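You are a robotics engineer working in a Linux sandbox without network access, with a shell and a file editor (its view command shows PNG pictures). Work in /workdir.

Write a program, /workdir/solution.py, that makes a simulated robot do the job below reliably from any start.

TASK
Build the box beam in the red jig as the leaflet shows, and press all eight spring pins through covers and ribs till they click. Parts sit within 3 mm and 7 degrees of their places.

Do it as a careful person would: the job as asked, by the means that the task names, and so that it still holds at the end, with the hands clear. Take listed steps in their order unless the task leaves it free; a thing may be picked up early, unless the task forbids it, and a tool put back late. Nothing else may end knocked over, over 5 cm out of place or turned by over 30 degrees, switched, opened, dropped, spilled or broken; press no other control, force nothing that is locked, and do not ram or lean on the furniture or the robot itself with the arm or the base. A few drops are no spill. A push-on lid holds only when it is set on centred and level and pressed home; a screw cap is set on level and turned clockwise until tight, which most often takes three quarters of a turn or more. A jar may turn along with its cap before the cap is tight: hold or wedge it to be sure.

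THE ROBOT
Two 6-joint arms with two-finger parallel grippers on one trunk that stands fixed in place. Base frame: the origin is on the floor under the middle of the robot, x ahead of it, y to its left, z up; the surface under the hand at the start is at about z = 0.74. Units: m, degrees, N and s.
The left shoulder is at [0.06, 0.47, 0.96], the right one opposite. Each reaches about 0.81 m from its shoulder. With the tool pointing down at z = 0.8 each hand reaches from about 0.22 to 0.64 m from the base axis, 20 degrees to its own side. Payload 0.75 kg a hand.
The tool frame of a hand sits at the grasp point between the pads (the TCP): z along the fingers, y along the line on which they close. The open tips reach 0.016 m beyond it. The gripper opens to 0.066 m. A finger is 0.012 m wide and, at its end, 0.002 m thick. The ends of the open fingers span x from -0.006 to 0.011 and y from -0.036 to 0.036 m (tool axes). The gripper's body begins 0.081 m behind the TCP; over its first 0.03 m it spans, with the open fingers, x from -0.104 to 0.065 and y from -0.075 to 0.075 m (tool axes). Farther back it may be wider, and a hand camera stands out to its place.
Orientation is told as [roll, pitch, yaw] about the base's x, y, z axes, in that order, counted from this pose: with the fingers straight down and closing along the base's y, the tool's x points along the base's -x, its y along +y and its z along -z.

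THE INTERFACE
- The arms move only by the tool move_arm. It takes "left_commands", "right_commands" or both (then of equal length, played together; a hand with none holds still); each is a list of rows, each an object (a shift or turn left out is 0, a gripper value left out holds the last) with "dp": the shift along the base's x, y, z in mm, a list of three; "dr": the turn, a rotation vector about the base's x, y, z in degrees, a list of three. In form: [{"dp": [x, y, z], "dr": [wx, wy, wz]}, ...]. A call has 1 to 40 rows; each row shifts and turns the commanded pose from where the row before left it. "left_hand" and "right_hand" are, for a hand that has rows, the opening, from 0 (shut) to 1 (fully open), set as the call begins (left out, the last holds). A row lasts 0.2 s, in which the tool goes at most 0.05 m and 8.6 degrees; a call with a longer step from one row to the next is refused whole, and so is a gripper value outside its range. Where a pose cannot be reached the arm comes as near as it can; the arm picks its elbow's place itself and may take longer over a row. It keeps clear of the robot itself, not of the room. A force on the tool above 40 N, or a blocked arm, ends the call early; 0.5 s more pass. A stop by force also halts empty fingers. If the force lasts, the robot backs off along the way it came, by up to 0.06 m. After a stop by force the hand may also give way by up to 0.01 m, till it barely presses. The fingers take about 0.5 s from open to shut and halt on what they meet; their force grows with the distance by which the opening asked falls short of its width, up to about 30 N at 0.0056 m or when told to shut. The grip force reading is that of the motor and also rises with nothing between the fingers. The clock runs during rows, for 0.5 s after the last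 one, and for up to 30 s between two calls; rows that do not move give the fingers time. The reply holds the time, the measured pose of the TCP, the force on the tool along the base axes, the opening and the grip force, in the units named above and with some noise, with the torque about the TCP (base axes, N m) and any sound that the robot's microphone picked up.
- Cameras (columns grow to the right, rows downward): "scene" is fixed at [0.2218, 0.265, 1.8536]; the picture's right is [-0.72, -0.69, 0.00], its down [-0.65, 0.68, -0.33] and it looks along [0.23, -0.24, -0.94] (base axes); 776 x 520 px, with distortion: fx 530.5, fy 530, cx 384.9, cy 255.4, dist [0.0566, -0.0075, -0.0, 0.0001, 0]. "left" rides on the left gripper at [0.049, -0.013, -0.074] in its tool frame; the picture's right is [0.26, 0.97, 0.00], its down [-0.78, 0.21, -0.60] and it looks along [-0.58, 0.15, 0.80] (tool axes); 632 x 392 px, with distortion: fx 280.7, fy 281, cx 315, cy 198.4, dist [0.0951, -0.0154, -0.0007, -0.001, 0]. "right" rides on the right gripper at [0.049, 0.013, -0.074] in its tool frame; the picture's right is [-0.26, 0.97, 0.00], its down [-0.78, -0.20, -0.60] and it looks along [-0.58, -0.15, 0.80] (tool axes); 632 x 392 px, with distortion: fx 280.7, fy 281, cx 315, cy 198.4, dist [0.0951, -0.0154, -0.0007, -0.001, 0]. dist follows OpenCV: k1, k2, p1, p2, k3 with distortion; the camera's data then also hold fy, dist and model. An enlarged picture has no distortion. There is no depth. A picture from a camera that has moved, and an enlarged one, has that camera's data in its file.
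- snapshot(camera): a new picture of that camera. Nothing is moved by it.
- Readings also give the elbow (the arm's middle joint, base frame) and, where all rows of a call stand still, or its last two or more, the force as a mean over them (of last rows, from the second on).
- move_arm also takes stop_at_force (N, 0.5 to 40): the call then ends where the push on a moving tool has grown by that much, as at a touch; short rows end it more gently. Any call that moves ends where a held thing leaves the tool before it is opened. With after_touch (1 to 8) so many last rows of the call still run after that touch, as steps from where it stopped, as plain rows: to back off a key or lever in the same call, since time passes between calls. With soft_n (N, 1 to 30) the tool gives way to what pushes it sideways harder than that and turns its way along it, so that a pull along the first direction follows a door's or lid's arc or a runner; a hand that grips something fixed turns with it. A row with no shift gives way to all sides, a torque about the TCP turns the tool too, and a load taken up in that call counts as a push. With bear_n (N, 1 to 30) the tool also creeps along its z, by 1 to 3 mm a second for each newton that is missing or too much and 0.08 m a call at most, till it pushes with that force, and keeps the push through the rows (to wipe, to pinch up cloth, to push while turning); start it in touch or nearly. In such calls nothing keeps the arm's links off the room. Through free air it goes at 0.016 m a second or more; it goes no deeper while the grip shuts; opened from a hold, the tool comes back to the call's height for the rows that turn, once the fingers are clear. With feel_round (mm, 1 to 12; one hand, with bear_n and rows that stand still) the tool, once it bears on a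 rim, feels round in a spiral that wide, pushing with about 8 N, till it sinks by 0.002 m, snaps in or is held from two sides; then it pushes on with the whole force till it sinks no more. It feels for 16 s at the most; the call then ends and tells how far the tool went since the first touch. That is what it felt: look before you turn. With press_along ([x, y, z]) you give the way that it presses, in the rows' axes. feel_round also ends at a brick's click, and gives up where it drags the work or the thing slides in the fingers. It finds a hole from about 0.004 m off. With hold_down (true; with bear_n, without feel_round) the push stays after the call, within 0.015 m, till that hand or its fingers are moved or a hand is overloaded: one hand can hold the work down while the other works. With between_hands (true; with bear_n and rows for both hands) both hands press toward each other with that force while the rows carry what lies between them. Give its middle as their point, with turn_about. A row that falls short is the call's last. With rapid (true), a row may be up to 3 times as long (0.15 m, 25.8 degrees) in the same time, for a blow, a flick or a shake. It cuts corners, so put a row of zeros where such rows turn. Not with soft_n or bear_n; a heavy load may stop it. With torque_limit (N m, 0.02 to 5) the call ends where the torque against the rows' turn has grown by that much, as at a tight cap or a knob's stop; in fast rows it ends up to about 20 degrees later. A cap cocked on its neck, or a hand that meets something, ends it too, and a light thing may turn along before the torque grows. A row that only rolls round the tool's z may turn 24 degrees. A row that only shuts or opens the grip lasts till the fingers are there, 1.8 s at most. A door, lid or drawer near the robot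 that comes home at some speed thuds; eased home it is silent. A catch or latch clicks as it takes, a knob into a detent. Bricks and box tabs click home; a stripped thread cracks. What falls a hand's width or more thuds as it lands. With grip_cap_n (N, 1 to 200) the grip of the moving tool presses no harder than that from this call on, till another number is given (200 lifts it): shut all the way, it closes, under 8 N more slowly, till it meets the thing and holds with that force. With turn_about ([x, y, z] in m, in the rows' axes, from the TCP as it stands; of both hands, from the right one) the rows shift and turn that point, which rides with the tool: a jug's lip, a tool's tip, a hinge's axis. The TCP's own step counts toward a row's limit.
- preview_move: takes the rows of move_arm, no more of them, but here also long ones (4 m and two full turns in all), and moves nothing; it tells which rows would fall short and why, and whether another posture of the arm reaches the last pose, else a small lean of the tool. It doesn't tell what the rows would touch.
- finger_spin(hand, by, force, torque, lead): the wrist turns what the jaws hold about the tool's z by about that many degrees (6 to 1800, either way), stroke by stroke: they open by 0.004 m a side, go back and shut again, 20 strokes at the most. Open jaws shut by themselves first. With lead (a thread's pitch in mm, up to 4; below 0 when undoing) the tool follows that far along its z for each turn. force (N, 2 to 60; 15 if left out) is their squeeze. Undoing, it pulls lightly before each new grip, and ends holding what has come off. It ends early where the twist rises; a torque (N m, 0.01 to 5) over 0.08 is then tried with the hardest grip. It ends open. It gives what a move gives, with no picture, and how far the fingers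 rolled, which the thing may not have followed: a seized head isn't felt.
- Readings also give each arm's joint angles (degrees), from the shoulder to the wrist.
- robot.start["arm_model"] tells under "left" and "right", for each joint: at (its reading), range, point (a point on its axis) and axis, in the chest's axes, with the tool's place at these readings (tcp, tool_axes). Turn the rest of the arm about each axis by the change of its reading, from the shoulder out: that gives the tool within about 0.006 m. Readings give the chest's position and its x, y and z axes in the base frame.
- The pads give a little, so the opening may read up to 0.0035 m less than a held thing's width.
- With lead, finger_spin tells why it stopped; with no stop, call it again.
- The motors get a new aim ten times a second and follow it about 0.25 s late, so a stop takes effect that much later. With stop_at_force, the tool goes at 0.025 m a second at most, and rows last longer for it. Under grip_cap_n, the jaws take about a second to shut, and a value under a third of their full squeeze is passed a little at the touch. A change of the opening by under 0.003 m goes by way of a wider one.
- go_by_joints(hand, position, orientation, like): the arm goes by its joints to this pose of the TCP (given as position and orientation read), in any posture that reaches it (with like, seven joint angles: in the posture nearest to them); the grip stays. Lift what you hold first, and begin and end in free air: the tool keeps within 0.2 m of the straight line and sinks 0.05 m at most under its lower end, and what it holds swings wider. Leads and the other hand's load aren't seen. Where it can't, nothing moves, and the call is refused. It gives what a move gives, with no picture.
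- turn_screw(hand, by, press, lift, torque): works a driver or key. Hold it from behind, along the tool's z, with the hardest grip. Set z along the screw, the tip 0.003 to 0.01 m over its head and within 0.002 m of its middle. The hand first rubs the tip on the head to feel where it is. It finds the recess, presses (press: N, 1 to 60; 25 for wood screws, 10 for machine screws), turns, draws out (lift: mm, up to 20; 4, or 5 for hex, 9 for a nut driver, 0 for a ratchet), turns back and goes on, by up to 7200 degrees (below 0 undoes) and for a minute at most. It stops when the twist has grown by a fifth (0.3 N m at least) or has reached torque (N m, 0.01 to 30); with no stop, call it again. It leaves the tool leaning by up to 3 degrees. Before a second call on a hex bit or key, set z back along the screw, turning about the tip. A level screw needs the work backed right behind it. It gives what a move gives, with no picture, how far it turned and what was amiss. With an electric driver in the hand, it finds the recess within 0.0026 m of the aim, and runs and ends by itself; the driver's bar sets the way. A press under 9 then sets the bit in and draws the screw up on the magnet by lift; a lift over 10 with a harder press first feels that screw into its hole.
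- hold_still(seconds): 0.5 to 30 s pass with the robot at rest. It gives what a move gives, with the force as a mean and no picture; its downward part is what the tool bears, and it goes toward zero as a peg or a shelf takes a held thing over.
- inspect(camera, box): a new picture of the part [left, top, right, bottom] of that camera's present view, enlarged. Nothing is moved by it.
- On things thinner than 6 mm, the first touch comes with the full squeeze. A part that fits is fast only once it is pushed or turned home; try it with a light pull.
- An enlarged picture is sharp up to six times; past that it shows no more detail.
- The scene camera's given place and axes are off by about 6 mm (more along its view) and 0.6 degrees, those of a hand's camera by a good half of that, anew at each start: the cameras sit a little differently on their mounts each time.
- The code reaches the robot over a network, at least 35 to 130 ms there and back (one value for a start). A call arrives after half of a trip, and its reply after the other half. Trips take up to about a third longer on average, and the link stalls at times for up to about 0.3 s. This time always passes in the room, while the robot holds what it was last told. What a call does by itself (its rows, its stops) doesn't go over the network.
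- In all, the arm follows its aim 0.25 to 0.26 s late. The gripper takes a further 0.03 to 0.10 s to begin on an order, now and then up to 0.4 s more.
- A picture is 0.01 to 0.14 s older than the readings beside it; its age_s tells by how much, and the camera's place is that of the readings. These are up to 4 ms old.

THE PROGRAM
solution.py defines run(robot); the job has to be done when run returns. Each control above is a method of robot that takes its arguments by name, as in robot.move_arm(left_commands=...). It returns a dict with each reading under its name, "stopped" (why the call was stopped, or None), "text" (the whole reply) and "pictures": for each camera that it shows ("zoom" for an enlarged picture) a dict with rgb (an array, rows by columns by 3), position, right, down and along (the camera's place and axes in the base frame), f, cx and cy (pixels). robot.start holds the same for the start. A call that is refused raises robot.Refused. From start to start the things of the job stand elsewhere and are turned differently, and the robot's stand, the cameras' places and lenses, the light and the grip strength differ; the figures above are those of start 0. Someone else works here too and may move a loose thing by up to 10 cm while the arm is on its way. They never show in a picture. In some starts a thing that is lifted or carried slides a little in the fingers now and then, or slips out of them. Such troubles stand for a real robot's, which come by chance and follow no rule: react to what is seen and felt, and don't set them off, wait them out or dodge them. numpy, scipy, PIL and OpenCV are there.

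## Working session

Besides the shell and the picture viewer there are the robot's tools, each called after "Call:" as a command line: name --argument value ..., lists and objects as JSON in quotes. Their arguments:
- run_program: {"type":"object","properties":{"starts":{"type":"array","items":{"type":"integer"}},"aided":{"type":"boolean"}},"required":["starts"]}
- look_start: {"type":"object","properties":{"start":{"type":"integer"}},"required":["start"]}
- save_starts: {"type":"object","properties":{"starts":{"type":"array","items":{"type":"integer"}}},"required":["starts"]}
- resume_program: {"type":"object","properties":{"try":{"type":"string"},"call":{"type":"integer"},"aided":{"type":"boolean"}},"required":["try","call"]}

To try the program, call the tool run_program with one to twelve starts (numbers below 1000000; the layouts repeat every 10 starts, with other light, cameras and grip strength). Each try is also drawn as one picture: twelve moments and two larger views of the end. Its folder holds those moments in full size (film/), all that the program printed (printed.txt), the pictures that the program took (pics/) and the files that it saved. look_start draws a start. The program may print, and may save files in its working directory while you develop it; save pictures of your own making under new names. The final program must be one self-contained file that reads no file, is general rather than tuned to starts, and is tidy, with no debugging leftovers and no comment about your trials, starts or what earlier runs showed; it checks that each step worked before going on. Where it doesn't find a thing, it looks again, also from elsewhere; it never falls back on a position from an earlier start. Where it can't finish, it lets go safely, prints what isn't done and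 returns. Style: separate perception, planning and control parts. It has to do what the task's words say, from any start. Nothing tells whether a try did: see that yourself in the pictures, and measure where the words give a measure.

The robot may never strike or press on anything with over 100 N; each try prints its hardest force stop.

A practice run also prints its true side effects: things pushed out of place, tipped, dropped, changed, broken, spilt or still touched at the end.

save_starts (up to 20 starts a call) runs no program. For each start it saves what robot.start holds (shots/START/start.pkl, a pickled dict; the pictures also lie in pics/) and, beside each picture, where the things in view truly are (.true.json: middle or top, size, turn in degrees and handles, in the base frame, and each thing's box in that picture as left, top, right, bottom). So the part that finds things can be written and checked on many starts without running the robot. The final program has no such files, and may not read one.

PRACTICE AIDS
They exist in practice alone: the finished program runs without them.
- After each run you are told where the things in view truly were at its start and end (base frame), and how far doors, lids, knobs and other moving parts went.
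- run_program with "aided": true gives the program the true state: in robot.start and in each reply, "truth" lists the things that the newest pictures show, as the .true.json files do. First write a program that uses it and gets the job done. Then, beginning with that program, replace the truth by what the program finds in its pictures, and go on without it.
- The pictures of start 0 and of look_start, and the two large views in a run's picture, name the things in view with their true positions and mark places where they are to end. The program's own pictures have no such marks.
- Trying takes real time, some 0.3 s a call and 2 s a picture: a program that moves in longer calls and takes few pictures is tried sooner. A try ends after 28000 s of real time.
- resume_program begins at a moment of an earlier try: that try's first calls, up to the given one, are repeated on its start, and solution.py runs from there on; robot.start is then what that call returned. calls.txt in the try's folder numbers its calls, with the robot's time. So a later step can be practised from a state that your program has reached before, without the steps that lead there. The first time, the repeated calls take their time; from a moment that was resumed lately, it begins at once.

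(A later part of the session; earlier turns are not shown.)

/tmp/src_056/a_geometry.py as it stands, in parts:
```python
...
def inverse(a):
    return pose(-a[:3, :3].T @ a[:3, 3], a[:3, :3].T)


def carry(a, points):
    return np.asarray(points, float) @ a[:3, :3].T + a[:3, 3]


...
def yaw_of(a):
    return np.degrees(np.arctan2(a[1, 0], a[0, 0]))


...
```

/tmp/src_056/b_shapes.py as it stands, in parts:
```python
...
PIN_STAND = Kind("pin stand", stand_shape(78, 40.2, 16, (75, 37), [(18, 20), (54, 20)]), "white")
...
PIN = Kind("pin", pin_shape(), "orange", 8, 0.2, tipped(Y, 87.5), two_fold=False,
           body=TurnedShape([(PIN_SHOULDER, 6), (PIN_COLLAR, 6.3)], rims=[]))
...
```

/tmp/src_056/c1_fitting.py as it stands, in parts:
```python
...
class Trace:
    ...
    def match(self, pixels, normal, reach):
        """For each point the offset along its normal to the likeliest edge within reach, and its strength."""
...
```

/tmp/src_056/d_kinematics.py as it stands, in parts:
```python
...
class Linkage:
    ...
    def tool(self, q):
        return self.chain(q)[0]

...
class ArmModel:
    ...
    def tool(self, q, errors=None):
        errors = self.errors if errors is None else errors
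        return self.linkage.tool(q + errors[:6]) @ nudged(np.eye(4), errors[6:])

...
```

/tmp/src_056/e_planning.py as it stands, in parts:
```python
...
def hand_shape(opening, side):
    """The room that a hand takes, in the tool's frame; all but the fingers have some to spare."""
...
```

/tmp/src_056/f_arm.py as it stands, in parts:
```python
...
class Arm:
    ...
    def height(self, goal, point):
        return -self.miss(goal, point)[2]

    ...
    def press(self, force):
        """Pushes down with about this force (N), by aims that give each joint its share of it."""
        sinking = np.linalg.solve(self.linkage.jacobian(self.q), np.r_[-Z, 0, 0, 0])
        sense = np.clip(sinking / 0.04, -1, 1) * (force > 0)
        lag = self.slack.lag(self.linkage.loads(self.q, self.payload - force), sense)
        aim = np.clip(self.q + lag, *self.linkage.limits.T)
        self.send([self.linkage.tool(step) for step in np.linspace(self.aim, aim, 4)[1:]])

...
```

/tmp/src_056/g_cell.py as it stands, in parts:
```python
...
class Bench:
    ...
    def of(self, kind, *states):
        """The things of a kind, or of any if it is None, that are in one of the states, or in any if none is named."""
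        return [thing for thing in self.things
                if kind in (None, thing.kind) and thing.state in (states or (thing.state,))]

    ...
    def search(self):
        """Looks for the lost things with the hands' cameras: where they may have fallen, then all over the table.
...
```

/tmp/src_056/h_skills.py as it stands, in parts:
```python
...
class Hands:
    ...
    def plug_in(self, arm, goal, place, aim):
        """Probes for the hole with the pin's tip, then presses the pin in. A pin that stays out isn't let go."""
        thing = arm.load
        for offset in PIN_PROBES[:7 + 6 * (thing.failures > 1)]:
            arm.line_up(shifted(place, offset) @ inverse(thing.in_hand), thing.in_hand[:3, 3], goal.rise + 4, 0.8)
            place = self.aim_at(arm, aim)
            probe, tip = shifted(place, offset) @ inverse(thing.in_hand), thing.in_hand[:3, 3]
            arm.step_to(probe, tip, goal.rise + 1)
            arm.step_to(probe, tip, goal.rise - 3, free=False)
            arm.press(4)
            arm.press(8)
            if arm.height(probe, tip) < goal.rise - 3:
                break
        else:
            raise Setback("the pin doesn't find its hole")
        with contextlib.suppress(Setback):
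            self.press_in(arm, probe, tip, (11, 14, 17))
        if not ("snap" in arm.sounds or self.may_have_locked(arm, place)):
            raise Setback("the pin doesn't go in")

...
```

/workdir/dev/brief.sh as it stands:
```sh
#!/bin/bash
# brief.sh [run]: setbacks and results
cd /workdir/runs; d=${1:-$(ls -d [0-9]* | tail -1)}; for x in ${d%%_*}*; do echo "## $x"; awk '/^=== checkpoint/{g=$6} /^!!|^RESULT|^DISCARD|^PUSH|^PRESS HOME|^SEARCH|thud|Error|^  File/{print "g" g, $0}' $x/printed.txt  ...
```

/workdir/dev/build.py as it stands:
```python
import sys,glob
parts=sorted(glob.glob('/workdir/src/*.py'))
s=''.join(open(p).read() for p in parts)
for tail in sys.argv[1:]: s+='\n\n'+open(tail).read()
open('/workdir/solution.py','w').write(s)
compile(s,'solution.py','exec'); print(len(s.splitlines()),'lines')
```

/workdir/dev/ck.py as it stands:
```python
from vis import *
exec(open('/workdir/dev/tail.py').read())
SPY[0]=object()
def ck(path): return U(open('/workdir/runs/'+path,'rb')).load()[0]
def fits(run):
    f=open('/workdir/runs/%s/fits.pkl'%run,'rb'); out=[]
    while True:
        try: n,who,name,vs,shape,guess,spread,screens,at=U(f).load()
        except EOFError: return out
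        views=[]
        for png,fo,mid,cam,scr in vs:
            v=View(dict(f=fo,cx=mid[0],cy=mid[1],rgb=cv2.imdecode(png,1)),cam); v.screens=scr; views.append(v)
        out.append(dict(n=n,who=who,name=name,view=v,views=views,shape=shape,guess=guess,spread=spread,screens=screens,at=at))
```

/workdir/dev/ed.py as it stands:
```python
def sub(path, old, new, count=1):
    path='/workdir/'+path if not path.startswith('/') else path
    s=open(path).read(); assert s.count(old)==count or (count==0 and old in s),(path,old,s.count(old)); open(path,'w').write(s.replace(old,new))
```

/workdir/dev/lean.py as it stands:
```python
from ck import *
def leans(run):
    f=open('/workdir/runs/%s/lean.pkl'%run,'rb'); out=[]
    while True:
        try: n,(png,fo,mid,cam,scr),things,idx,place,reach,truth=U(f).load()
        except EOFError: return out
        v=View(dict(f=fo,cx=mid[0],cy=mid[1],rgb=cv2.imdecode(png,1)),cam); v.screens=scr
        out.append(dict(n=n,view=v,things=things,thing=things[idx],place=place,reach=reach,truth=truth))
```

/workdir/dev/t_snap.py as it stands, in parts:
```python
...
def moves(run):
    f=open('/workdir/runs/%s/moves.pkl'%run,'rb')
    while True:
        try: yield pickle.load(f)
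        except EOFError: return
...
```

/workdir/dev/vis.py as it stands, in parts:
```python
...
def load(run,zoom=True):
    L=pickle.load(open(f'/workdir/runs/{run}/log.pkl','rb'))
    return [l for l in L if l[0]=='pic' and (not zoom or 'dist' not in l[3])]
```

```bash
cd /workdir; for n in 055 056; do dev/brief.sh $n; done | grep -v "SEARCH\|no hand gets" | awk '/^##/{r=$2; next} /RESULT/{next} {print substr(r,10) " " $0}' | cut -c1-200
```

```text
120 g0) PUSH pin [641. -226. 746.] by right t22H way [-1. -39. 0.]
120 g0) PUSH pin [639. -224. 746.] by right t22H way [-1. -39. 0.]
120 g0) PUSH pin [637. 48. 747.] by left t43H way [23. 54. 0.]
120 g0) PUSH pin [636. 47. 746.] by left t43H way [25. 53. 0.]
120 g12) !! [539] the pin is not where it was
120 g12) !! [580] the left arm's move ended early: stopped in row 8 (left hand): the held thing left the tool
121 g3) !! [156] the fingers shut to 55 mm on the rib
121 g17) !! [679] no pin is to be seen
121 g17) !! [691] the pin is not where it was
121 g17) PUSH pin [525. -186. 746.] by right t0L way [13. -9. 0.]
121 g17) PUSH pin [528. -192. 746.] by right t12H way [57. 16. 0.]
121 g17) PUSH pin [529. -189. 746.] by right t0L way [14. -7. 0.]
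121 g17) PUSH pin [540. -188. 746.] by right t12L way [-59. 7. 0.]
121 g17) PUSH pin [540. -188. 746.] by right t12H way [-38. 9. 0.]
122 g0) PUSH pin [584. -352. 746.] by right t0L way [9. -58. 0.]
122 g0) PUSH pin [585. -353. 746.] by right t0H way [6. -59. 0.]
122 g17) !! [661] the pin has slid in the fingers
123 g1) !! [80] the fingers shut to 14 mm on the rib
123 g12) !! [568] the pin doesn't go in
124 g17) PUSH pin [510. -412. 746.] by right t0L way [55. -21. 0.]
124 g17) !! [699] the right arm's move ended early: stopped in row 7 (right hand): the force on the tool passed its limit at 54 N 
125 g2) !! [139] the rib is held up, 43 mm short
125 g12) !! [526] the right arm's move ended early: out of reach
125 g12) !! [529] the right arm's move ended early: out of reach
125 g12) PRESS HOME [2.2 0.6 2.6 -0.0 0.1 -47.1]
126 g0) PUSH pin [622. 51. 746.] by left t37H way [17. 20. 0.]
126 g0) PUSH pin [624. 51. 746.] by left t37H way [15. -6. 0.]
128 g6) !! [315] the baffle is held up, 14 mm short
128 g10) !! [496] the pin has slid in the fingers
128 g16) !! [726] the pin is not where it was
129 g8) !! [354] the cover is not seen in the fingers
129 g8) !! [356] the cover is not seen in the fingers
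129 g8) DISCARD cover
130 g0) PUSH pin [640. -225. 746.] by right t22L way [-2. -39. 0.]
130 g0) PUSH pin [639. -226. 746.] by right t22H way [-1. -39. 0.]
130 g0) PUSH pin [636. 47. 747.] by left t43H way [23. 54. 0.]
130 g0) !! [106] the fingers shut to 12 mm on the pin
130 g11) !! [502] the pin is not where it was
137 g6) !! [326] the baffle is held up, 28 mm short
131 g0) PUSH pin [526. -186. 746.] by right t0H way [38. 7. 0.]
131 g0) PUSH pin [521. -186. 746.] by right t12H way [58. 11. 0.]
131 g0) PUSH pin [526. -188. 746.] by right t0L way [38. 8. 0.]
131 g0) PUSH pin [521. -186. 746.] by right t0H way [38. 9. 0.]
131 g3) !! [176] the fingers shut to 55 mm on the rib
131 g15) !! [617] the pin is not where it was
132 g0) PUSH pin [586. -354. 746.] by right t0L way [14. -57. 0.]
132 g0) PUSH pin [585. -353. 746.] by right t0L way [7. -59. 0.]
132 g12) !! [502] the right arm's move ended early: stopped in row 13 (right hand): the held thing left the tool
132 g15) !! [646] the right arm's move ended early: stopped in row 16 (right hand): the held thing left the tool
133 g10) !! [441] the right arm's move ended early: stopped in row 10 (right hand): the held thing left the tool
133 g14) !! [675] the right arm's move ended early: stopped in row 7 (right hand): the held thing left the tool
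134 g6) !! [255] the baffle is not seen in the fingers
134 g6) !! [256] the left arm's move ended early: stopped in row 1 (left hand): the held thing left the tool
134 g10) !! [458] the pin is not where it was
134 g11) !! [555] the pin has slid in the fingers
134 g17) PUSH pin [509. -411. 747.] by right t0H way [55. -21. 0.]
134 g17) !! [844] the right arm's move ended early: stopped in row 7 (right hand): the force on the tool passed its limit at 40 N 
135 g9) !! [399] the cover doesn't get past the far wall, 12 mm short
135 g16) !! [683] the pin is not where it was
138 g16) !! [761] the pin is not seen in the fingers
138 g16) !! [770] the pin isn't home
138 g16) PRESS HOME [0.8 -0.3 4.1 -0.7 0.7 -96.0]
139 g4) !! [234] the rib has slid in the fingers
139 g5) !! [297] the baffle is held up, 15 mm short
139 g11) !! [551] the pin is not seen in its place
139 g11) !! [587] the pin has slid in the fingers
139 g11) !! [633] the pin is not seen in the fingers
139 g11) !! [678] the pin has slid in the fingers
139 g11) !! [724] the pin has slid in the fingers
139 g11) !! [868] the pin doesn't find its hole
139 g11) !! [908] the pin has slid in the fingers
139 g11) !! [931] the pin has slid in the fingers
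139 g11) DISCARD pin
140 g0) PUSH pin [638. -224. 746.] by right t22H way [-2. -39. 0.]
140 g0) PUSH pin [638. -225. 746.] by right t22H way [-1. -39. 0.]
140 g0) PUSH pin [636. 47. 747.] by left t43H way [24. 54. 0.]
140 g0) PUSH pin [636. 46. 746.] by left t43H way [26. 53. 0.]
140 g2) !! [212] the rib is held up, 38 mm short
141 g0) PUSH pin [527. -187. 746.] by right t0H way [38. 7. 0.]
141 g0) PUSH pin [520. -186. 746.] by right t0L way [38. 8. 0.]
141 g0) !! [75] the fingers don't get down beside the pin, 3 mm short
141 g3) !! [195] the fingers shut to 55 mm on the rib
142 g9) PUSH pin [585. -352. 746.] by right t12L way [-0. -16. 0.]
142 g9) PUSH pin [585. -352. 746.] by right t0L way [7. -59. 0.]
142 g10) !! [443] the pin is not where it was
144 g7) !! [320] the right hand doesn't see the baffle that is held out
144 g7) !! [361] the baffle has slid in the fingers
144 g8) !! [408] the cover is not seen in the fingers
144 g8) !! [410] the cover is not seen in the fingers
144 g8) DISCARD cover
144 g16) PUSH pin [509. -411. 747.] by right t12L way [55. -22. 0.]
```

```bash
cd /workdir; for f in $(grep -l "left the tool" runs/04[0-9]*/printed.txt runs/05[056]*/printed.txt); do grep -q "^DROP" $f && continue; echo "## $f"; grep -n "^!!.*left the tool" $f | cut -d: -f1 | while read n; do head -$n $f | grep "^PICK\|^BUILD\|^SET\|^HAND" | tail -2 | cut -c1-90; sed -n "${n}p" $f | cut -c1-100; tail -n +$n $f | grep -m1 "^SURVEY" | cut -c1-220; tail -n +$n $f | grep -m1 "^PICK" | cut -c1-60; done; done 2>&1 | sed 's/  */ /g' | head -150
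```

```text
## runs/041_start54/printed.txt
PICK rib [500. 363. 759.] by left t32L o38 w18 sk[0 0] cost 0.0 final True
BUILD IN rib [95. 0. 2.] by left t31L bend 52
!! [128] the left arm's move ended early: stopped in row 11 (left hand): the held thing left the too
SURVEY baf[555 190 779] baf[555 230 779] baf[556 270 779] rib[426 186 759] rib[537 389 749] rib[588 152 759] cov[ 290 -154 748] cov[ 430 -265 748] pin[ 277 -407 746] pin[ 619 -253 746] pin[ 658 -407 746] pin[ 624 -3
PICK rib [426. 186. 759.] by left t32L o38 w18 sk[0 0] cost 
## runs/042_start61/printed.txt
PICK rib [390. 311. 759.] by left t32L o38 w18 sk[0 0] cost 0.1 final True
BUILD IN rib [33. 0. 2.] by left t33L bend 53
!! [120] the left arm's move ended early: stopped in row 10 (left hand): the held thing left the too
SURVEY baf[547 246 779] baf[547 286 779] baf[547 326 779] rib[611 98 759] rib[277 380 749] rib[640 181 759] rib[665 260 759] cov[ 677 -316 748] cov[628 -82 749] pin[ 401 -258 747] pin[ 450 -203 746] pin[ 325 -113 74
PICK rib [665. 260. 759.] by left t25L o38 w18 sk[0 0] cost 
## runs/043_start68/printed.txt
PICK cover [ 341. -400. 748.] by right t25H o35 w15 sk[0 0] cost 0.1 final False
SET DOWN [391. -88. 740.] t26H
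!! [398] the right arm's move ended early: stopped in row 10 (right hand): the held thing left the t
SURVEY cov[ 341 -402 748] cov[ 444 -239 748] pin[ 656 -126 746] pin[ 440 -356 746] pin[ 335 -283 746] pin[ 594 -422 747] pin[ 646 -299 746] pin[327 128 746] pin[ 517 -161 751] pin[495 75 751]
PICK cover [ 444. -239. 748.] by right t0H o35 w15 sk[0 0] 
## runs/044_start70/printed.txt
## runs/044_start77/printed.txt
## runs/049_start107/printed.txt
PICK pin [ 793. -420. 746.] by right t51L o30 w12 sk[24 26] cost 12.9 final False
!! [84] the right arm's move ended early: stopped in row 2 (right hand): the held thing left the too
SURVEY baf[600 150 779] baf[600 190 779] baf[600 230 779] cha[380 -30 762] rib[531 136 759] rib[435 301 759] rib[515 253 759] rib[569 305 759] cov[ 464 -340 748] cov[ 389 -383 748] pin[ 373 -258 746] pin[ 424 -217 74
PICK channel [380. -30. 762.] by right t25H o66.0 w54 sk[0 0
BUILD IN baffle [128. 0. 2.] by left t41H bend 44
PICK baffle [600. 190. 779.] by left t25H o22 w2 sk[0 0] cost 0.5 final False
!! [341] the left arm's move ended early: stopped in row 1 (left hand): the held thing left the tool
SURVEY baf[502 157 741] baf[600 230 779] cov[ 464 -340 748] cov[ 389 -383 748] pin[ 373 -258 746] pin[ 424 -217 746] pin[ 325 -204 746] pin[ 713 -304 746] pin[ 458 -155 746] pin[ 634 -213 748] pin[ 535 -277 746]
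PICK baffle [600. 230. 779.] by left t25H o22 w2 sk[0 0] cos
BUILD IN baffle [-128. 0. 2.] by right t15H bend 65
PICK cover [ 464. -340. 748.] by right t47L o35 w15 sk[0 0] cost 1.8 final True
!! [454] the right arm's move ended early: stopped in row 7 (right hand): the held thing left the to
SURVEY cov[ 463 -340 748] cov[ 389 -383 748] pin[ 373 -258 746] pin[ 424 -217 746] pin[ 325 -204 746] pin[ 713 -304 746] pin[ 458 -155 746] pin[ 634 -213 748] pin[ 535 -277 746] pin[ 571 -191 758]
PICK cover [ 389. -383. 748.] by right t47L o35 w15 sk[0 0]
## runs/049_start94/printed.txt
PICK rib [356. 179. 759.] by left t37H o38 w18 sk[0 0] cost 2.0 final True
BUILD IN rib [33. 0. 2.] by left t38H bend 29
!! [83] the left arm's move ended early: stopped in row 10 (left hand): the held thing left the tool
SURVEY baf[555 192 779] baf[556 232 779] baf[556 272 780] rib[425 187 759] rib[373 218 749] rib[500 366 759] rib[589 152 759] cov[ 429 -264 748] cov[ 288 -153 748] pin[ 275 -405 746] pin[ 659 -407 746] pin[ 620 -253 
PICK rib [425. 187. 759.] by left t32L o38 w18 sk[0 0] cost 
## runs/049_start95/printed.txt
PICK pin [343. 306. 746.] by left t40H o32 w12 sk[0 0] cost 1.4 final True
BUILD IN pin [ 94. -16.5 30.3] by left t48L bend 82
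!! [443] the left arm's move ended early: stopped in row 14 (left hand): the held thing left the too
SURVEY pin[384 299 747] pin[273 53 746] pin[ 409 -196 746] pin[ 297 -181 746] pin[289 -85 746] pin[ 488 -141 746] pin[ 676 -133 746] pin[ 445 -120 746]
PICK pin [ 297. -181. 746.] by left t39H o32 w12 sk[0 0] co
## runs/049_start96/printed.txt
SET DOWN [385. 0. 740.] t15L
PICK cover [385. 1. 748.] by left t32L o35 w15 sk[0 0] cost 0.0 final True
!! [453] the left arm's move ended early: stopped in row 2 (left hand): the held thing left the tool
SURVEY cov[382 1 748] cov[ 356 -208 748] pin[ 675 -288 746] pin[ 607 -322 746] pin[ 456 -148 746] pin[ 286 -110 747] pin[ 382 -130 746] pin[488 -91 746] pin[388 397 746] pin[487 89 746]
PICK cover [382. 1. 748.] by left t25L o35 w15 sk[0 0] cos
## runs/049_start99/printed.txt
PICK pin [646. -61. 746.] by right t37L o24 w12 sk[ 0 -14] cost 6.8 final False
PICK channel [429. 5. 762.] by left t37H o66.0 w54 sk[0 0] cost 4.2 final True
!! [63] the left arm's move ended early: stopped in row 10 (left hand): the held thing left the tool
SURVEY baf[596 251 779] baf[596 291 779] baf[596 331 779] cha[446 -8 762] rib[336 251 759] rib[553 402 759] rib[440 420 759] rib[708 134 759] cov[ 435 -235 749] cov[ 325 -217 748] pin[ 675 -443 747] pin[ 428 -392 74
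PICK channel [446. -8. 762.] by left t37H o66.0 w54 sk[0 0]
BUILD IN rib [33. 0. 2.] by left t42L bend 45
PICK rib [440. 420. 759.] by left t25L o38 w18 sk[0 0] cost 0.0 final True
!! [133] the left arm's move ended early: stopped in row 1 (left hand): the held thing left the tool
SURVEY baf[596 251 779] baf[596 291 779] baf[596 331 779] rib[553 402 759] rib[434 416 759] rib[708 134 759] cov[ 435 -235 749] cov[ 325 -217 748] pin[ 675 -443 747] pin[ 428 -392 746] pin[ 352 -375 746] pin[ 648 -2
PICK rib [553. 402. 759.] by left t15H o38 w18 sk[0 0] cost 
## runs/050_start102/printed.txt
PICK rib [408. 287. 759.] by left t15L o38 w18 sk[0 0] cost 0.0 final False
SET DOWN [372. 0. 740.] t15L
!! [111] the left arm's move ended early: stopped in row 11 (left hand): the held thing left the too
SURVEY baf[545 205 779] baf[545 245 779] baf[545 285 778] rib[495 292 749] rib[283 244 759] rib[353 350 759] rib[272 67 759] cov[ 332 -386 748] cov[ 443 -346 748] pin[ 354 -233 747] pin[ 691 -267 746] pin[ 299 -281 
PICK rib [353. 350. 759.] by left t15H o38 w18 sk[0 0] cost 
## runs/050_start104/printed.txt
BUILD IN pin [94. 16.5 30.3] by right t57L bend 43
PICK pin [ 275. -409. 747.] by right t35H o32 w12 sk[0 0] cost 0.0 final False
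!! [544] the right arm's move ended early: stopped in row 8 (right hand): the held thing left the to
SURVEY pin[ 268 -387 746] pin[ 509 -414 747] pin[ 622 -256 747] pin[ 441 -126 749] pin[428 -71 746]
PICK pin [428. -71. 746.] by right t18H o32 w12 sk[0 0] cost
PICK pin [322. -43. 746.] by right t40H o32 w12 sk[0 0] cost 0.0 final True
BUILD IN pin [34. 16.5 30.3] by right t48L bend 61
!! [584] the right arm's move ended early: stopped in row 10 (right hand): the held thing left the t
SURVEY pin[ 268 -387 746] pin[ 509 -414 746] pin[ 622 -256 747] pin[ 441 -126 749] pin[327 -52 746]
PICK pin [327. -52. 746.] by right t29H o32 w12 sk[0 0] cost
BUILD IN pin [34. 16.5 30.3] by right t48L bend 61
PICK pin [327. -52. 746.] by right t29H o32 w12 sk[0 0] cost 0.6 final True
!! [607] the right arm's move ended early: stopped in row 1 (right hand): the held thing left the to
SURVEY pin[ 268 -387 746] pin[ 509 -414 746] pin[ 622 -256 747] pin[ 441 -126 749] pin[341 -62 746]
PICK pin [ 441. -126. 749.] by right t8L o32 w12 sk[0 0] co
## runs/050_start114/printed.txt
BUILD IN pin [ 34. -16.5 30.3] by right t49L bend 56
PICK pin [ 661. -410. 746.] by right t29H o32 w12 sk[0 0] cost 1.6 final True
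!! [499] the right arm's move ended early: stopped in row 7 (right hand): the held thing left the to
SURVEY pin[ 647 -408 746] pin[ 275 -406 746] pin[ 508 -412 747] pin[ 621 -255 746] pin[ 441 -125 749] pin[428 -71 746]
PICK pin [428. -71. 746.] by right t18H o32 w12 sk[0 0] cost
## runs/055_start120/printed.txt
PICK pin [414. -23. 746.] by left t40H o32 w12 sk[0 0] cost 0.3 final True
BUILD IN pin [94. 16.5 30.3] by left t47L bend 80
!! [580] the left arm's move ended early: stopped in row 8 (left hand): the held thing left the tool
SURVEY pin[ 412 -334 746] pin[ 637 -252 746] pin[ 607 -312 747] pin[477 43 746] pin[ 483 -282 747] pin[414 3 746]
PICK pin [414. 3. 746.] by left t39H o32 w12 sk[0 0] cost 
## runs/056_start132/printed.txt
PICK pin [ 300. -133. 747.] by right t39H o32 w12 sk[0 0] cost 0.3 final True
BUILD IN pin [94. 16.5 30.3] by right t48L bend 47
!! [502] the right arm's move ended early: stopped in row 13 (right hand): the held thing left the t
SURVEY pin[ 691 -266 746] pin[ 345 -161 746] pin[ 391 -140 746] pin[ 582 -219 746] pin[ 519 -493 746] pin[ 581 -402 746]
PICK pin [ 519. -493. 746.] by right t34H o32 w12 sk[0 0] c
PICK pin [ 295. -110. 746.] by right t40H o32 w12 sk[0 0] cost 1.2 final True
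BUILD IN pin [-34. -16.5 30.3] by right t48L bend 63
!! [646] the right arm's move ended early: stopped in row 16 (right hand): the held thing left the t
SURVEY pin[ 402 -170 746] pin[ 294 -236 746] pin[ 582 -219 746]
PICK pin [ 402. -170. 746.] by right t39H o32 w12 sk[0 0] c
## runs/056_start133/printed.txt
BUILD IN cover [-64. 0. 40.] by right t42L bend 60
PICK pin [ 295. -326. 746.] by right t22H o32 w12 sk[0 0] cost 1.2 final False
!! [441] the right arm's move ended early: stopped in row 10 (right hand): the held thing left the t
SURVEY pin[ 335 -258 746] pin[ 293 -323 746] pin[ 662 -324 746] pin[ 627 -190 746] pin[ 326 -165 746] pin[ 411 -163 746] pin[ 751 -324 746] pin[412 -81 747]
PICK pin [ 326. -165. 746.] by right t12H o32 w12 sk[0 0] c
SET DOWN [305. -4. 745.] t16H
PICK pin [319. -22. 746.] by right t40H o32 w12 sk[0 0] cost 1.2 final True
!! [675] the right arm's move ended early: stopped in row 7 (right hand): the held thing left the to
SURVEY pin[ 293 -323 746] pin[ 627 -190 746] pin[ 750 -324 746] pin[328 -37 746]
PICK pin [328. -37. 746.] by right t34H o32 w12 sk[0 0] cost
## runs/056_start134/printed.txt
BUILD IN baffle [128. 0. 2.] by left t26L bend 56
PICK baffle [553. 233. 779.] by left t25H o22 w2 sk[0 0] cost 0.6 final False
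!! [256] the left arm's move ended early: stopped in row 1 (left hand): the held thing left the tool
SURVEY baf[451 196 741] baf[553 273 779] cov[ 431 -265 749] cov[ 288 -154 748] pin[ 663 -409 746] pin[ 277 -408 747] pin[ 510 -412 746] pin[ 627 -316 747] pin[ 622 -254 747] pin[ 439 -183 747] pin[428 -71 746] pi
PICK baffle [553. 273. 779.] by left t25H o22 w2 sk[0 0] cos
```

```bash
cd /workdir; cat > dev/sink.py <<'E'
import re,glob,sys,numpy as np
rows=[]
for run in sorted(glob.glob('runs/05[056]*_start*')):
    L=open(run+'/printed.txt').read().split('\n')
    kind=None
    for i,l in enumerate(L):
        m=re.match(r'(BUILD IN|PRESS HOME) ?(\w*)',l)
        if m: kind=m.group(2)
        m=re.search(r'\[(\d+)\] step h9 \[(.*?)\]',l)
        if m and kind=='pin':
            h9=np.array(m.group(2).split(),float); P=[]; res=''
            for k in L[i+1:i+16]:
                p=re.search(r'press (\d+) at \[(.*?)\]',k)
                if p:
                    if p.group(1)!='0': P.append((int(p.group(1)),np.array(p.group(2).split(),float)))
                elif 'snap' in k: res='snap'
                elif k.startswith('!!'): res=res or k[9:45]
                elif 'step' in k or 'grip' in k and res: break
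            if P: rows.append((run[5:],m.group(1),h9,P,res))
print(len(rows))
def show(r):
    z=[p[1][2] for p in r[3]]; xy=[np.linalg.norm(p[1][:2]-r[3][min(1,len(r[3])-1)][1][:2]) for p in r[3]]
    print(r[0],r[1],r[2],'sink',np.round(z[0]-np.array(z[1:]),1),'side',np.round(xy[2:],1),r[4])
ok=[r for r in rows if r[4]=='snap' and len(r[3])>=3]
s=np.array([[r[3][0][1][2]-r[3][k][1][2] for k in (1,2)] for r in ok])
print(len(ok),np.percentile(s,[0,1,2,5,25,50,75,100],axis=0).T)
for r in sorted(ok,key=lambda r:r[3][0][1][2]-r[3][2][1][2])[:16]: show(r)
print('--- no snap, pressed on')
for r in rows:
    if r[4]!='snap' and len(r[3])>=3: show(r)
print('--- probes given up')
g=[r for r in rows if len(r[3])==2 and 'start139' not in r[0]]
for r in g: show(r)
E
python3 dev/sink.py
```

```text
331
276 [[0.3   1.05  1.3   1.5   2.5   2.8   3.1   4.4  ]
 [3.4   3.5   3.75  4.    4.6   4.9   5.325 9.6  ]]
055_start127 721 [-0.2  0.5  8.3] sink [2.  3.4 7.1] side [0.3 0.1] snap
055_start123 514 [ 1.4  0.4 11. ] sink [1.5 3.5 6.9] side [0.9 1.4] snap
055_start123 760 [0.5 0.4 8.5] sink [1.1 3.5 5.5 9.2] side [0.4 0.6 1.7] snap
055_start130 543 [-0.7  0.3  9.3] sink [2.1 3.5 7.8] side [0.1 0.4] snap
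056_start142 475 [ 1.2 -0.1  9.2] sink [2.1 3.6 7.4] side [0.7 0.8] snap
050_start104 1053 [ 1.2  0.2 10.1] sink [0.9 3.7 7.5 9.8] side [1.2 1.6 1.7] snap
055_start127 515 [ 0.2 -1.2  8.8] sink [1.3 3.8 8.7] side [0.4 0.6] snap
050_start104 774 [1.3 0.3 9. ] sink [2.3 3.9 8.5] side [0.3 0.6] snap
050_start104 860 [-0.6  0.5  9. ] sink [2.3 3.9 8.6] side [0.5 1.4] snap
050_start105 704 [ 0.  -0.1  9. ] sink [2.2 3.9 8.9] side [0.5 1.8] snap
055_start121 470 [ 2.3 -0.2  9.3] sink [2.5 3.9 8.7] side [0.1 1.8] snap
050_start102 509 [ 0.8  1.5 11.1] sink [2.7 4.  8.9] side [0.1 1.2] snap
055_start123 613 [0.2 0.3 9. ] sink [2.5 4.  8.6] side [0.7 1.8] snap
055_start124 452 [-0.3 -0.7 10.1] sink [2. 4. 8.] side [0.7 1.3] snap
056_start132 736 [ 0.4 -0.1  9.7] sink [2.3 4.  8.6] side [0.1 0.3] snap
056_start134 826 [0.3 0.6 9.2] sink [1.1 4.  9.2] side [1.1 2.3] snap
--- no snap, pressed on
050_start108 599 [-0.2 -0.3  8.6] sink [2.8 5.4 6.9 9.2] side [1.3 2.  2.8] the pin isn't home
050_start109 482 [0.5 0.6 8.9] sink [0.5 0.8 1.9 3.9] side [0.5 1.8 3.4] the pin doesn't go in
055_start123 561 [0.1 0.1 9.7] sink [0.3 4.5 6.1 8. ] side [3.4 4.6 6.5] the pin doesn't go in
055_start125 521 [0.3 0.8 9.5] sink [2.8 4.2 4.5] side [0.2 0.4] the right arm's move ended early: ou
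056_start138 754 [ 0.1 -0.3  8.8] sink [ 2.8  5.3  8.7 11.8] side [2.  3.3 4.5] the pin is not seen in the fingers
056_start139 536 [-0.4 -0.2  9.3] sink [0.4 1.  2.5 4.1] side [1.  2.4 3.7] 
--- probes given up
050_start100 515 [ 0.7 -1.6 11.3] sink [0.] side [] 
050_start102 690 [ 0.2 -2.1 10.9] sink [0.1] side [] 
050_start105 644 [ 1.8 -1.6 10.9] sink [-0.2] side [] 
050_start109 505 [ 2.4 -1.6 13.1] sink [0.1] side [] 
050_start109 513 [ 1.3 -1.7 13.3] sink [0.1] side [] 
050_start109 521 [ 1.4 -1.8 13.4] sink [0.1] side [] 
050_start114 447 [ 0.  -0.3 10.5] sink [0.1] side [] 
055_start120 786 [ 1.   1.9 10.7] sink [0.4] side [] 
055_start120 794 [ 0.3  1.9 10.5] sink [0.1] side [] 
055_start122 655 [ 0.3  0.8 11.3] sink [0.5] side [] 
055_start126 640 [1.3 0.1 9.7] sink [0.1] side [] 
055_start126 699 [ 1.5 -2.3 11.2] sink [0.4] side [] 
055_start127 713 [ 0.9  1.3 10.5] sink [0.1] side [] 
055_start128 490 [ 2.6 -2.3 13. ] sink [0.3] side [] 
055_start128 567 [ 3.   1.4 13.8] sink [0.5] side [] 
055_start128 578 [ 2.7  2.3 15.2] sink [0.1] side [] 
055_start130 710 [ 1.1 -1.  11.5] sink [0.2] side [] 
056_start133 499 [ 1.4 -1.  10. ] sink [0.1] side [] 
056_start133 541 [ 1.6  1.8 12. ] sink [0.] side [] 
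056_start133 629 [ 0.8 -0.6  9.1] sink [0.2] side [] 
056_start134 549 [ 1.9  1.4 12.5] sink [0.] side [] 
056_start134 764 [ 0.4  1.1 10.6] sink [0.] side [] 
056_start134 818 [ 1.1  2.3 10.5] sink [0.1] side [] 
056_start135 523 [ 1.7 -2.1 10.6] sink [0.] side [] 
056_start135 534 [ 0.8 -0.5 10.5] sink [0.2] side [] 
056_start138 470 [ 2.6 -1.8 10.3] sink [0.2] side [] 
056_start140 685 [ 1.5 -2.3 11.3] sink [0.] side [] 
056_start140 815 [ 2.  -2.1 11.3] sink [0.] side [] 
056_start144 692 [ 1.2  2.1 11. ] sink [0.5] side [] 
```

```bash
cd /workdir; python3 - <<'E'
import sys; sys.path.insert(0,'dev')
from ed import sub
sub('src/h_skills.py','''        """Probes for the hole with the pin's tip, then presses the pin in. A pin that stays out isn't let go."""
''','''        """Probes for the hole with the pin's tip, then presses the pin in. A pin that stays out isn't let go.

        In its hole a pin gives way to a light push; on the cover it doesn't, and a hard one would topple it.
        """
''')
sub('src/h_skills.py','''            arm.press(4)
            arm.press(8)
            if arm.height(probe, tip) < goal.rise - 3:
                break
''','''            arm.press(4)
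            touching = arm.height(probe, tip)
            arm.press(8)
            if arm.height(probe, tip) < min(touching - 0.8, goal.rise - 3):
                break
''')
E
dev/part.sh 055_start124 686 730 170 | grep -v 'seen_pl' | head -70; echo; dev/part.sh 056_start134 835 860 170 | grep -v 'seen_pl' | head -30; echo;  dev/part.sh 056_start144 700 745 170 | grep -v 'seen_pl' | head -60
```

```text
 [686] move_arm: heard: snap
 [686] press 14 at [485.2 -140.5 819.1] F [1.1 1.8 11.5] w 12.8
 [687] press 0 at [485.3 -140.2 819.3] F [-1.3 -1.4 -1.1] w 12.8
 [688] grip 32 -> 31.5 force 0
 [689] glide [0.7 0.7 0.8 0.3 -0.2 -0.2]
=== checkpoint call 689 (goal 17) t=1534 cpu=87
PICK pin [511. -413. 746.] by right t52L o65.0 w45.0 sk[0 0] cost 1.7 final False
 [692] resting_fit 0.64/0.59 n185 d [-0.9 0 -0.2 0.8 -0.1 -0.5]
 [692] resting_fit 0.50/0.45 n95 d [-1.7 1.8 0.1 0 -0.5 1.7]
 [692] resting_fit 0.33/0.22 n98 d [1.3 1.0 0 0 0.4 -1.2]
PUSH pin [510. -412. 746.] by right t0L way [55. -21. 0.]
 [695] resting_fit 0.74/0.68 n151 d [-0.8 0.8 0 0 0 0.2]
 [695] resting_fit 0.52/0.40 n85 d [-0.6 0.1 -0.1 0 -0.2 -0.7]
 [695] resting_fit 0.37/0.29 n83 d [0.7 0.6 0 0 -0.2 -0.2]
 [696] glide [-0.1 0.2 0.1 -0.1 -0.1 -0.1]
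 [697] step h4 [-0.6 -0.2 3.8] rot 0.2
 [698] step h0 [-0.3 0.6 0] rot 0.5
 [699] move_arm: stopped in row 7 (right hand): the force on the tool passed its limit at 54 N (the readings are from after the stop); the commanded pose is now the measu
!! [699] the right arm's move ended early: stopped in row 7 (right hand): the force on the tool passed its limit at 54 N (the readings are from after the stop)
the right arm's move ended early: stopped in row 7 (right hand): the force on the tool passed its limit at 54 N (the readings are from after the stop); the commanded pose
 [700] glide [5.3 1.5 7.3 0.2 -1.7 -0.3]
SURVEY pin[525 -431 746]
PICK pin [525. -431. 746.] by right t3H o24 w12 sk[0 0] cost 0.4 final False
 [713] resting_fit 0.75/0.68 n261 d [-0.1 0.1 -0.3 0.1 0.2 0.1]
 [713] resting_fit 0.52/0.43 n101 d [-2.6 2.1 -0.1 0.1 -0.2 0.4]
 [713] resting_fit 0.33/0.25 n95 d [-2.9 2.1 -0.1 -0.1 0.3 -0.9]
 [714] glide [-0.2 1.1 -0.5 0.2 0.2 0.2]
 [715] step h4 [0 1.0 3.1] rot 0.7
 [716] step h0 [0.5 0.1 -0.2] rot 0.9
 [717] grip 0 -> 11.1 force 10.8
 [718] grip 0 -> 10.8 force 32.7
 [719] glide [0.4 -0.1 -0.3 0 0.2 0]
 [720] hold #0 0.34/0.28 0.39/0.34 0.41/0.36 d [0.7 0.3 0 0 0.1 0.1]
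SET DOWN [287. 18. 745.] t3H
 [723] hold #0 0.41/0.36 0.45/0.42 0.45/0.44 d [-0.2 0 -0.1 0 0 0.2]
 [724] glide [-1.4 -0.5 -0.6 -0.3 0.1 -0.2]
 [725] step h3 [-1.1 0.4 2.7] rot 0.5
 [726] step h-1 [-0.6 0.9 -0.3] rot 0.6
 [727] grip 32 -> 31.6 force 0
 [728] glide [-0.3 0.1 0.2 0.2 -0.2 0.2]
PICK pin [300. 1. 746.] by right t40H o32 w12 sk[0 0] cost 0 final True

 [836] resting_fit 0.56/0.51 n188 d [-1.2 0.1 1.0 0.7 -0.4 -0.2]
 [836] resting_fit 0.48/0.41 n98 d [-1.1 2.0 0.2 0 -0.3 1.1]
 [836] resting_fit 0.30/0.21 n101 d [-1.2 1.6 0 0 0.3 -1.8]
PUSH pin [509. -411. 747.] by right t0H way [55. -21. 0.]
 [839] resting_fit 0.67/0.62 n142 d [-0.7 0 0.2 -0.1 -0.1 0]
 [839] resting_fit 0.50/0.45 n87 d [-0.7 -1.6 -0.1 0 -0.1 -1.0]
 [839] resting_fit 0.38/0.30 n81 d [0.8 -1.7 0.1 0 -0.2 2.5]
 [840] glide [-0.3 -0.2 0.1 -0.2 0.1 0]
 [841] step h4 [0.1 0.4 4.4] rot 0.7
 [842] step h0 [0.1 0.4 0.1] rot 0.2
 [843] glide [-5.6 2.6 0.4 0 1.3 0.8]
 [844] move_arm: stopped in row 7 (right hand): the force on the tool passed its limit at 40 N (the readings are from after the stop); the commanded pose is now the measu
!! [844] the right arm's move ended early: stopped in row 7 (right hand): the force on the tool passed its limit at 40 N (the readings are from after the stop)
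the right arm's move ended early: stopped in row 7 (right hand): the force on the tool passed its limit at 40 N (the readings are from after the stop); the commanded pose
 [845] glide [3.4 0.9 8.4 0.2 -1.1 -0.3]
SURVEY pin[623 -532 746]
PICK pin [623. -532. 746.] by right t34H o32 w12 sk[0 0] cost 0.1 final True

 [700] step h9 [0.4 0 8.7] rot 0.3
 [701] press 4 at [520.0 -139.9 831.5] F [-4.7 -5.8 6.2] w 12.5
 [702] press 8 at [520.0 -140.3 829.4] F [0.7 -0.3 6.1] w 12.5
 [703] press 11 at [519.8 -140.3 827.4] F [2.3 2.6 11.0] w 12.5
 [704] move_arm: heard: snap
 [704] press 14 at [518.4 -140.1 822.9] F [1.0 1.5 15.7] w 12.5
 [705] press 0 at [518.0 -139.9 822.7] F [0.2 0.5 -0.9] w 12.5
 [706] grip 24 -> 23.5 force 0.1
 [707] glide [1.3 0.4 -1.8 -0.2 -0.3 -0.2]
=== checkpoint call 707 (goal 15) t=1658 cpu=133
PICK pin [623. -254. 747.] by right t28H o32 w12 sk[0 0] cost 1.4 final False
 [709] resting_fit 0.45/0.28 n88 d [-1.0 -0.4 0.1 -0.1 0 0.8]
 [709] resting_fit 0.34/0.15 n87 d [-2.2 0.2 0.1 0.1 0 2.0]
 [710] glide [-0.6 0.5 -0.1 0.2 0.1 -0.1]
 [711] step h4 [-0.1 0.2 2.7] rot 0.4
 [712] step h0 [0.5 0.7 0.6] rot 0.3
 [713] grip 0 -> 13.0 force 6.3
 [714] grip 0 -> 12.5 force 33.3
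 [715] glide [-0.5 0.2 -0.9 0.1 0.2 -0.1]
 [716] hold #0 0.49/0.47 0.52/0.49 d [0.1 0.3 -0.1 0 0 0]
SET DOWN [309. -48. 745.] t28H
 [720] hold #0 0.58/0.53 0.59/0.54 d [0.0 0 0 0 0 -0.1]
 [721] glide [-0.5 -0.8 -0.3 -0.2 0.1 -0.1]
 [722] step h3 [0.0 0.2 2.4] rot 0.2
 [723] step h-1 [0.1 0.6 -0.2] rot 0.1
 [724] grip 32 -> 32.2 force 0
 [725] glide [0.6 0.4 1.0 0.2 -0.4 0]
PICK pin [323. -65. 746.] by right t40H o32 w12 sk[0 0] cost 1.2 final True
 [728] resting_fit 0.46/0.38 n93 d [-1.4 -0.9 -0.3 -0.2 -0.2 -0.7]
 [728] resting_fit 0.36/0.30 n92 d [-2.4 -2.7 -0.1 0.2 0.1 -4.4]
 [729] glide [0.0 -0.7 0 -0.4 0.2 -0.1]
 [730] step h4 [0.1 -0.4 4.5] rot 0.4
 [731] step h0 [0.3 -0.1 -0.2] rot 0.4
 [732] grip 0 -> 13.2 force 6.8
 [733] grip 0 -> 12.6 force 32.3
 [734] glide [1.0 1.1 2.0 0.1 -0.3 -0.3]
 [735] hold #1 0.32/0.25 0.51/0.41 0.57/0.44 d [-3.1 -0.1 -1.7 -0.2 0.1 3.3]
BUILD IN pin [-34. -16.5 30.3] by right t48L bend 75
 [738] hold #1 0.42/0.36 0.47/0.42 0.49/0.44 d [2.2 -0.1 -1.0 -0.5 -0.1 0]
 [739] glide [-2.1 -0.5 -3.0 -0.2 0.4 0.4]
 [740] step h20 [-1.8 -0.1 18.1] rot 0.9
 [741] step h16 [-1.5 -0.5 15.6] rot 1.1
 [742] glide [-0.3 1.2 1.7 0.3 0 0]
 [743] step h20 [0.7 0 20.5] rot 0.4
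 [744] step h16 [0.1 -0.8 14.2] rot 0.2
 [745] glide [-0.5 1.7 0.7 0 -0.1 0.2]
```

```bash
cd /workdir/runs; python3 - <<'E'
import cv2,numpy as np
a=[cv2.imread(p) for p in ('055_start124/v692.jpg','055_start124/v695.jpg','056_start134/v839.jpg','055_start124/v713.jpg')]
a=[cv2.resize(i,None,fx=.6,fy=.6) for i in a]
cv2.imwrite('/tmp/a.png',np.vstack([np.hstack(a[:2]),np.hstack(a[2:])]))
E
cd ../dev; python3 build.py >/dev/null 2>&1 || (cd ..; python3 dev/build.py); cat > t_l4.py <<'E'
from lean import *
for run,c,ns in (('055_start124','ck_689',(696,697,698,699)),('056_start134',None,(840,841,842,843,844))):
    c=c or max((p for p in glob.glob('/workdir/runs/'+run+'/ck_*') if int(p.split('_')[-1][:-4])<836),key=lambda p:int(p.split('_')[-1][:-4])).split('/')[-1][:-4]
    job=ck(run+'/'+c+'.pkl'); b=job.bench; m=job.models[1]
    st=b.of(PIN_STAND)[0].at; th=b.of(PIN,'loose')[0]
    for f in fits(run):
        if f['n']==ns[0]-1: print(f['name'],f1(f['at'][:3,3]),f1(f['at'][:3,2]), yaw_of(f['at']))
    print('pin in stand',f1(carry(inverse(st),th.at[:3,3])),f1(carry(inverse(st),carry(th.at,45*Z))),'stand',f1(st[:3,3]),yaw_of(st))
    f=open('/workdir/runs/%s/moves.pkl'%run,'rb')
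    while True:
        try: d=pickle.load(f)
        except EOFError: break
        if d['n'] in ns:
            t=m.tool(d['q']); tips=carry(t,hand_shape(0,'right').solids[0][:4])
            print(d['n'],d['who'],'tip',f1(carry(t,[2.5,0,16])),'low %.1f'%tips[:,2].min(),'in stand',f1(carry(inverse(st),carry(t,[2.5,0,16]))),'x',f1(t[:3,0]),'F',f1(d['F']),'cmd',f1(d['commands'][-1][:3,3]-d['c0'][:3,3]))
E
timeout 100 python3 t_l4.py
```

```text
PIN_STAND [537.4 -326.7 740.7] [-0.0 -0.0 1.0] 89.2406515664285
PIN [531.4 -411.9 745.3] [-1.0 0.0 0.0] -179.993182542971
PIN [481.8 -412.0 745.3] [1.0 0.0 0.1] 0.5716540918275512
pin in stand [-86.4 4.7 3.9] [-86.0 49.6 6.6] stand [539.1 -327.5 740.5] 89.56775883316158
696 sweep tip [474.4 -408.0 752.3] low 752.2 in stand [-81.1 64.0 11.3] x [-1.0 -0.1 -0.0] F [2.0 0.5 3.8] cmd [-1.4 0.8 -44.6]
697 nudge tip [473.9 -408.4 745.0] low 745.0 in stand [-81.4 64.6 4.0] x [-1.0 -0.1 -0.0] F [-0.3 0.5 3.7] cmd [0.2 -1.8 -7.2]
698 nudge tip [474.3 -407.6 741.2] low 741.2 in stand [-80.6 64.2 0.2] x [-1.0 -0.1 0.0] F [-8.6 -2.2 2.9] cmd [3.8 2.9 -1.5]
699 sweep tip [486.7 -414.0 740.7] low 740.4 in stand [-86.9 51.7 -0.4] x [-1.0 -0.2 0.1] F [6.9 0.2 -0.8] cmd [55.5 -24.1 1.4]
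PIN_STAND [536.6 -326.7 741.6] [-0.0 -0.0 1.0] 89.3950106613182
PIN [530.9 -411.7 745.5] [-1.0 -0.0 0.0] -179.82931366232768
PIN [481.6 -412.8 745.4] [1.0 0.1 0.1] 3.4677861907672938
pin in stand [-85.5 5.0 5.2] [-85.8 50.0 7.3] stand [538.5 -326.8 739.9] 89.54310249814569
840 sweep tip [473.8 -408.2 752.6] low 752.6 in stand [-82.0 64.1 12.3] x [-1.0 -0.1 -0.0] F [0.5 0.2 4.8] cmd [0.4 -3.4 -43.7]
841 nudge tip [474.1 -407.6 745.8] low 745.8 in stand [-81.4 63.7 5.5] x [-1.0 -0.1 0.0] F [-7.0 -1.9 4.0] cmd [4.7 3.8 -4.5]
842 nudge tip [474.2 -407.6 741.6] low 741.6 in stand [-81.3 63.7 1.3] x [-1.0 -0.1 -0.0] F [1.3 1.1 4.3] cmd [-4.4 -3.4 -6.6]
843 sweep tip [486.5 -412.5 741.9] low 741.8 in stand [-86.1 51.3 1.6] x [-1.0 -0.1 0.0] F [-14.0 -1.7 11.3] cmd [22.3 -6.8 3.1]
844 sweep tip [487.9 -414.6 741.4] low 741.1 in stand [-88.2 49.9 1.1] x [-1.0 -0.2 0.1] F [4.2 -0.5 3.9] cmd [18.7 -8.1 0.4]
```

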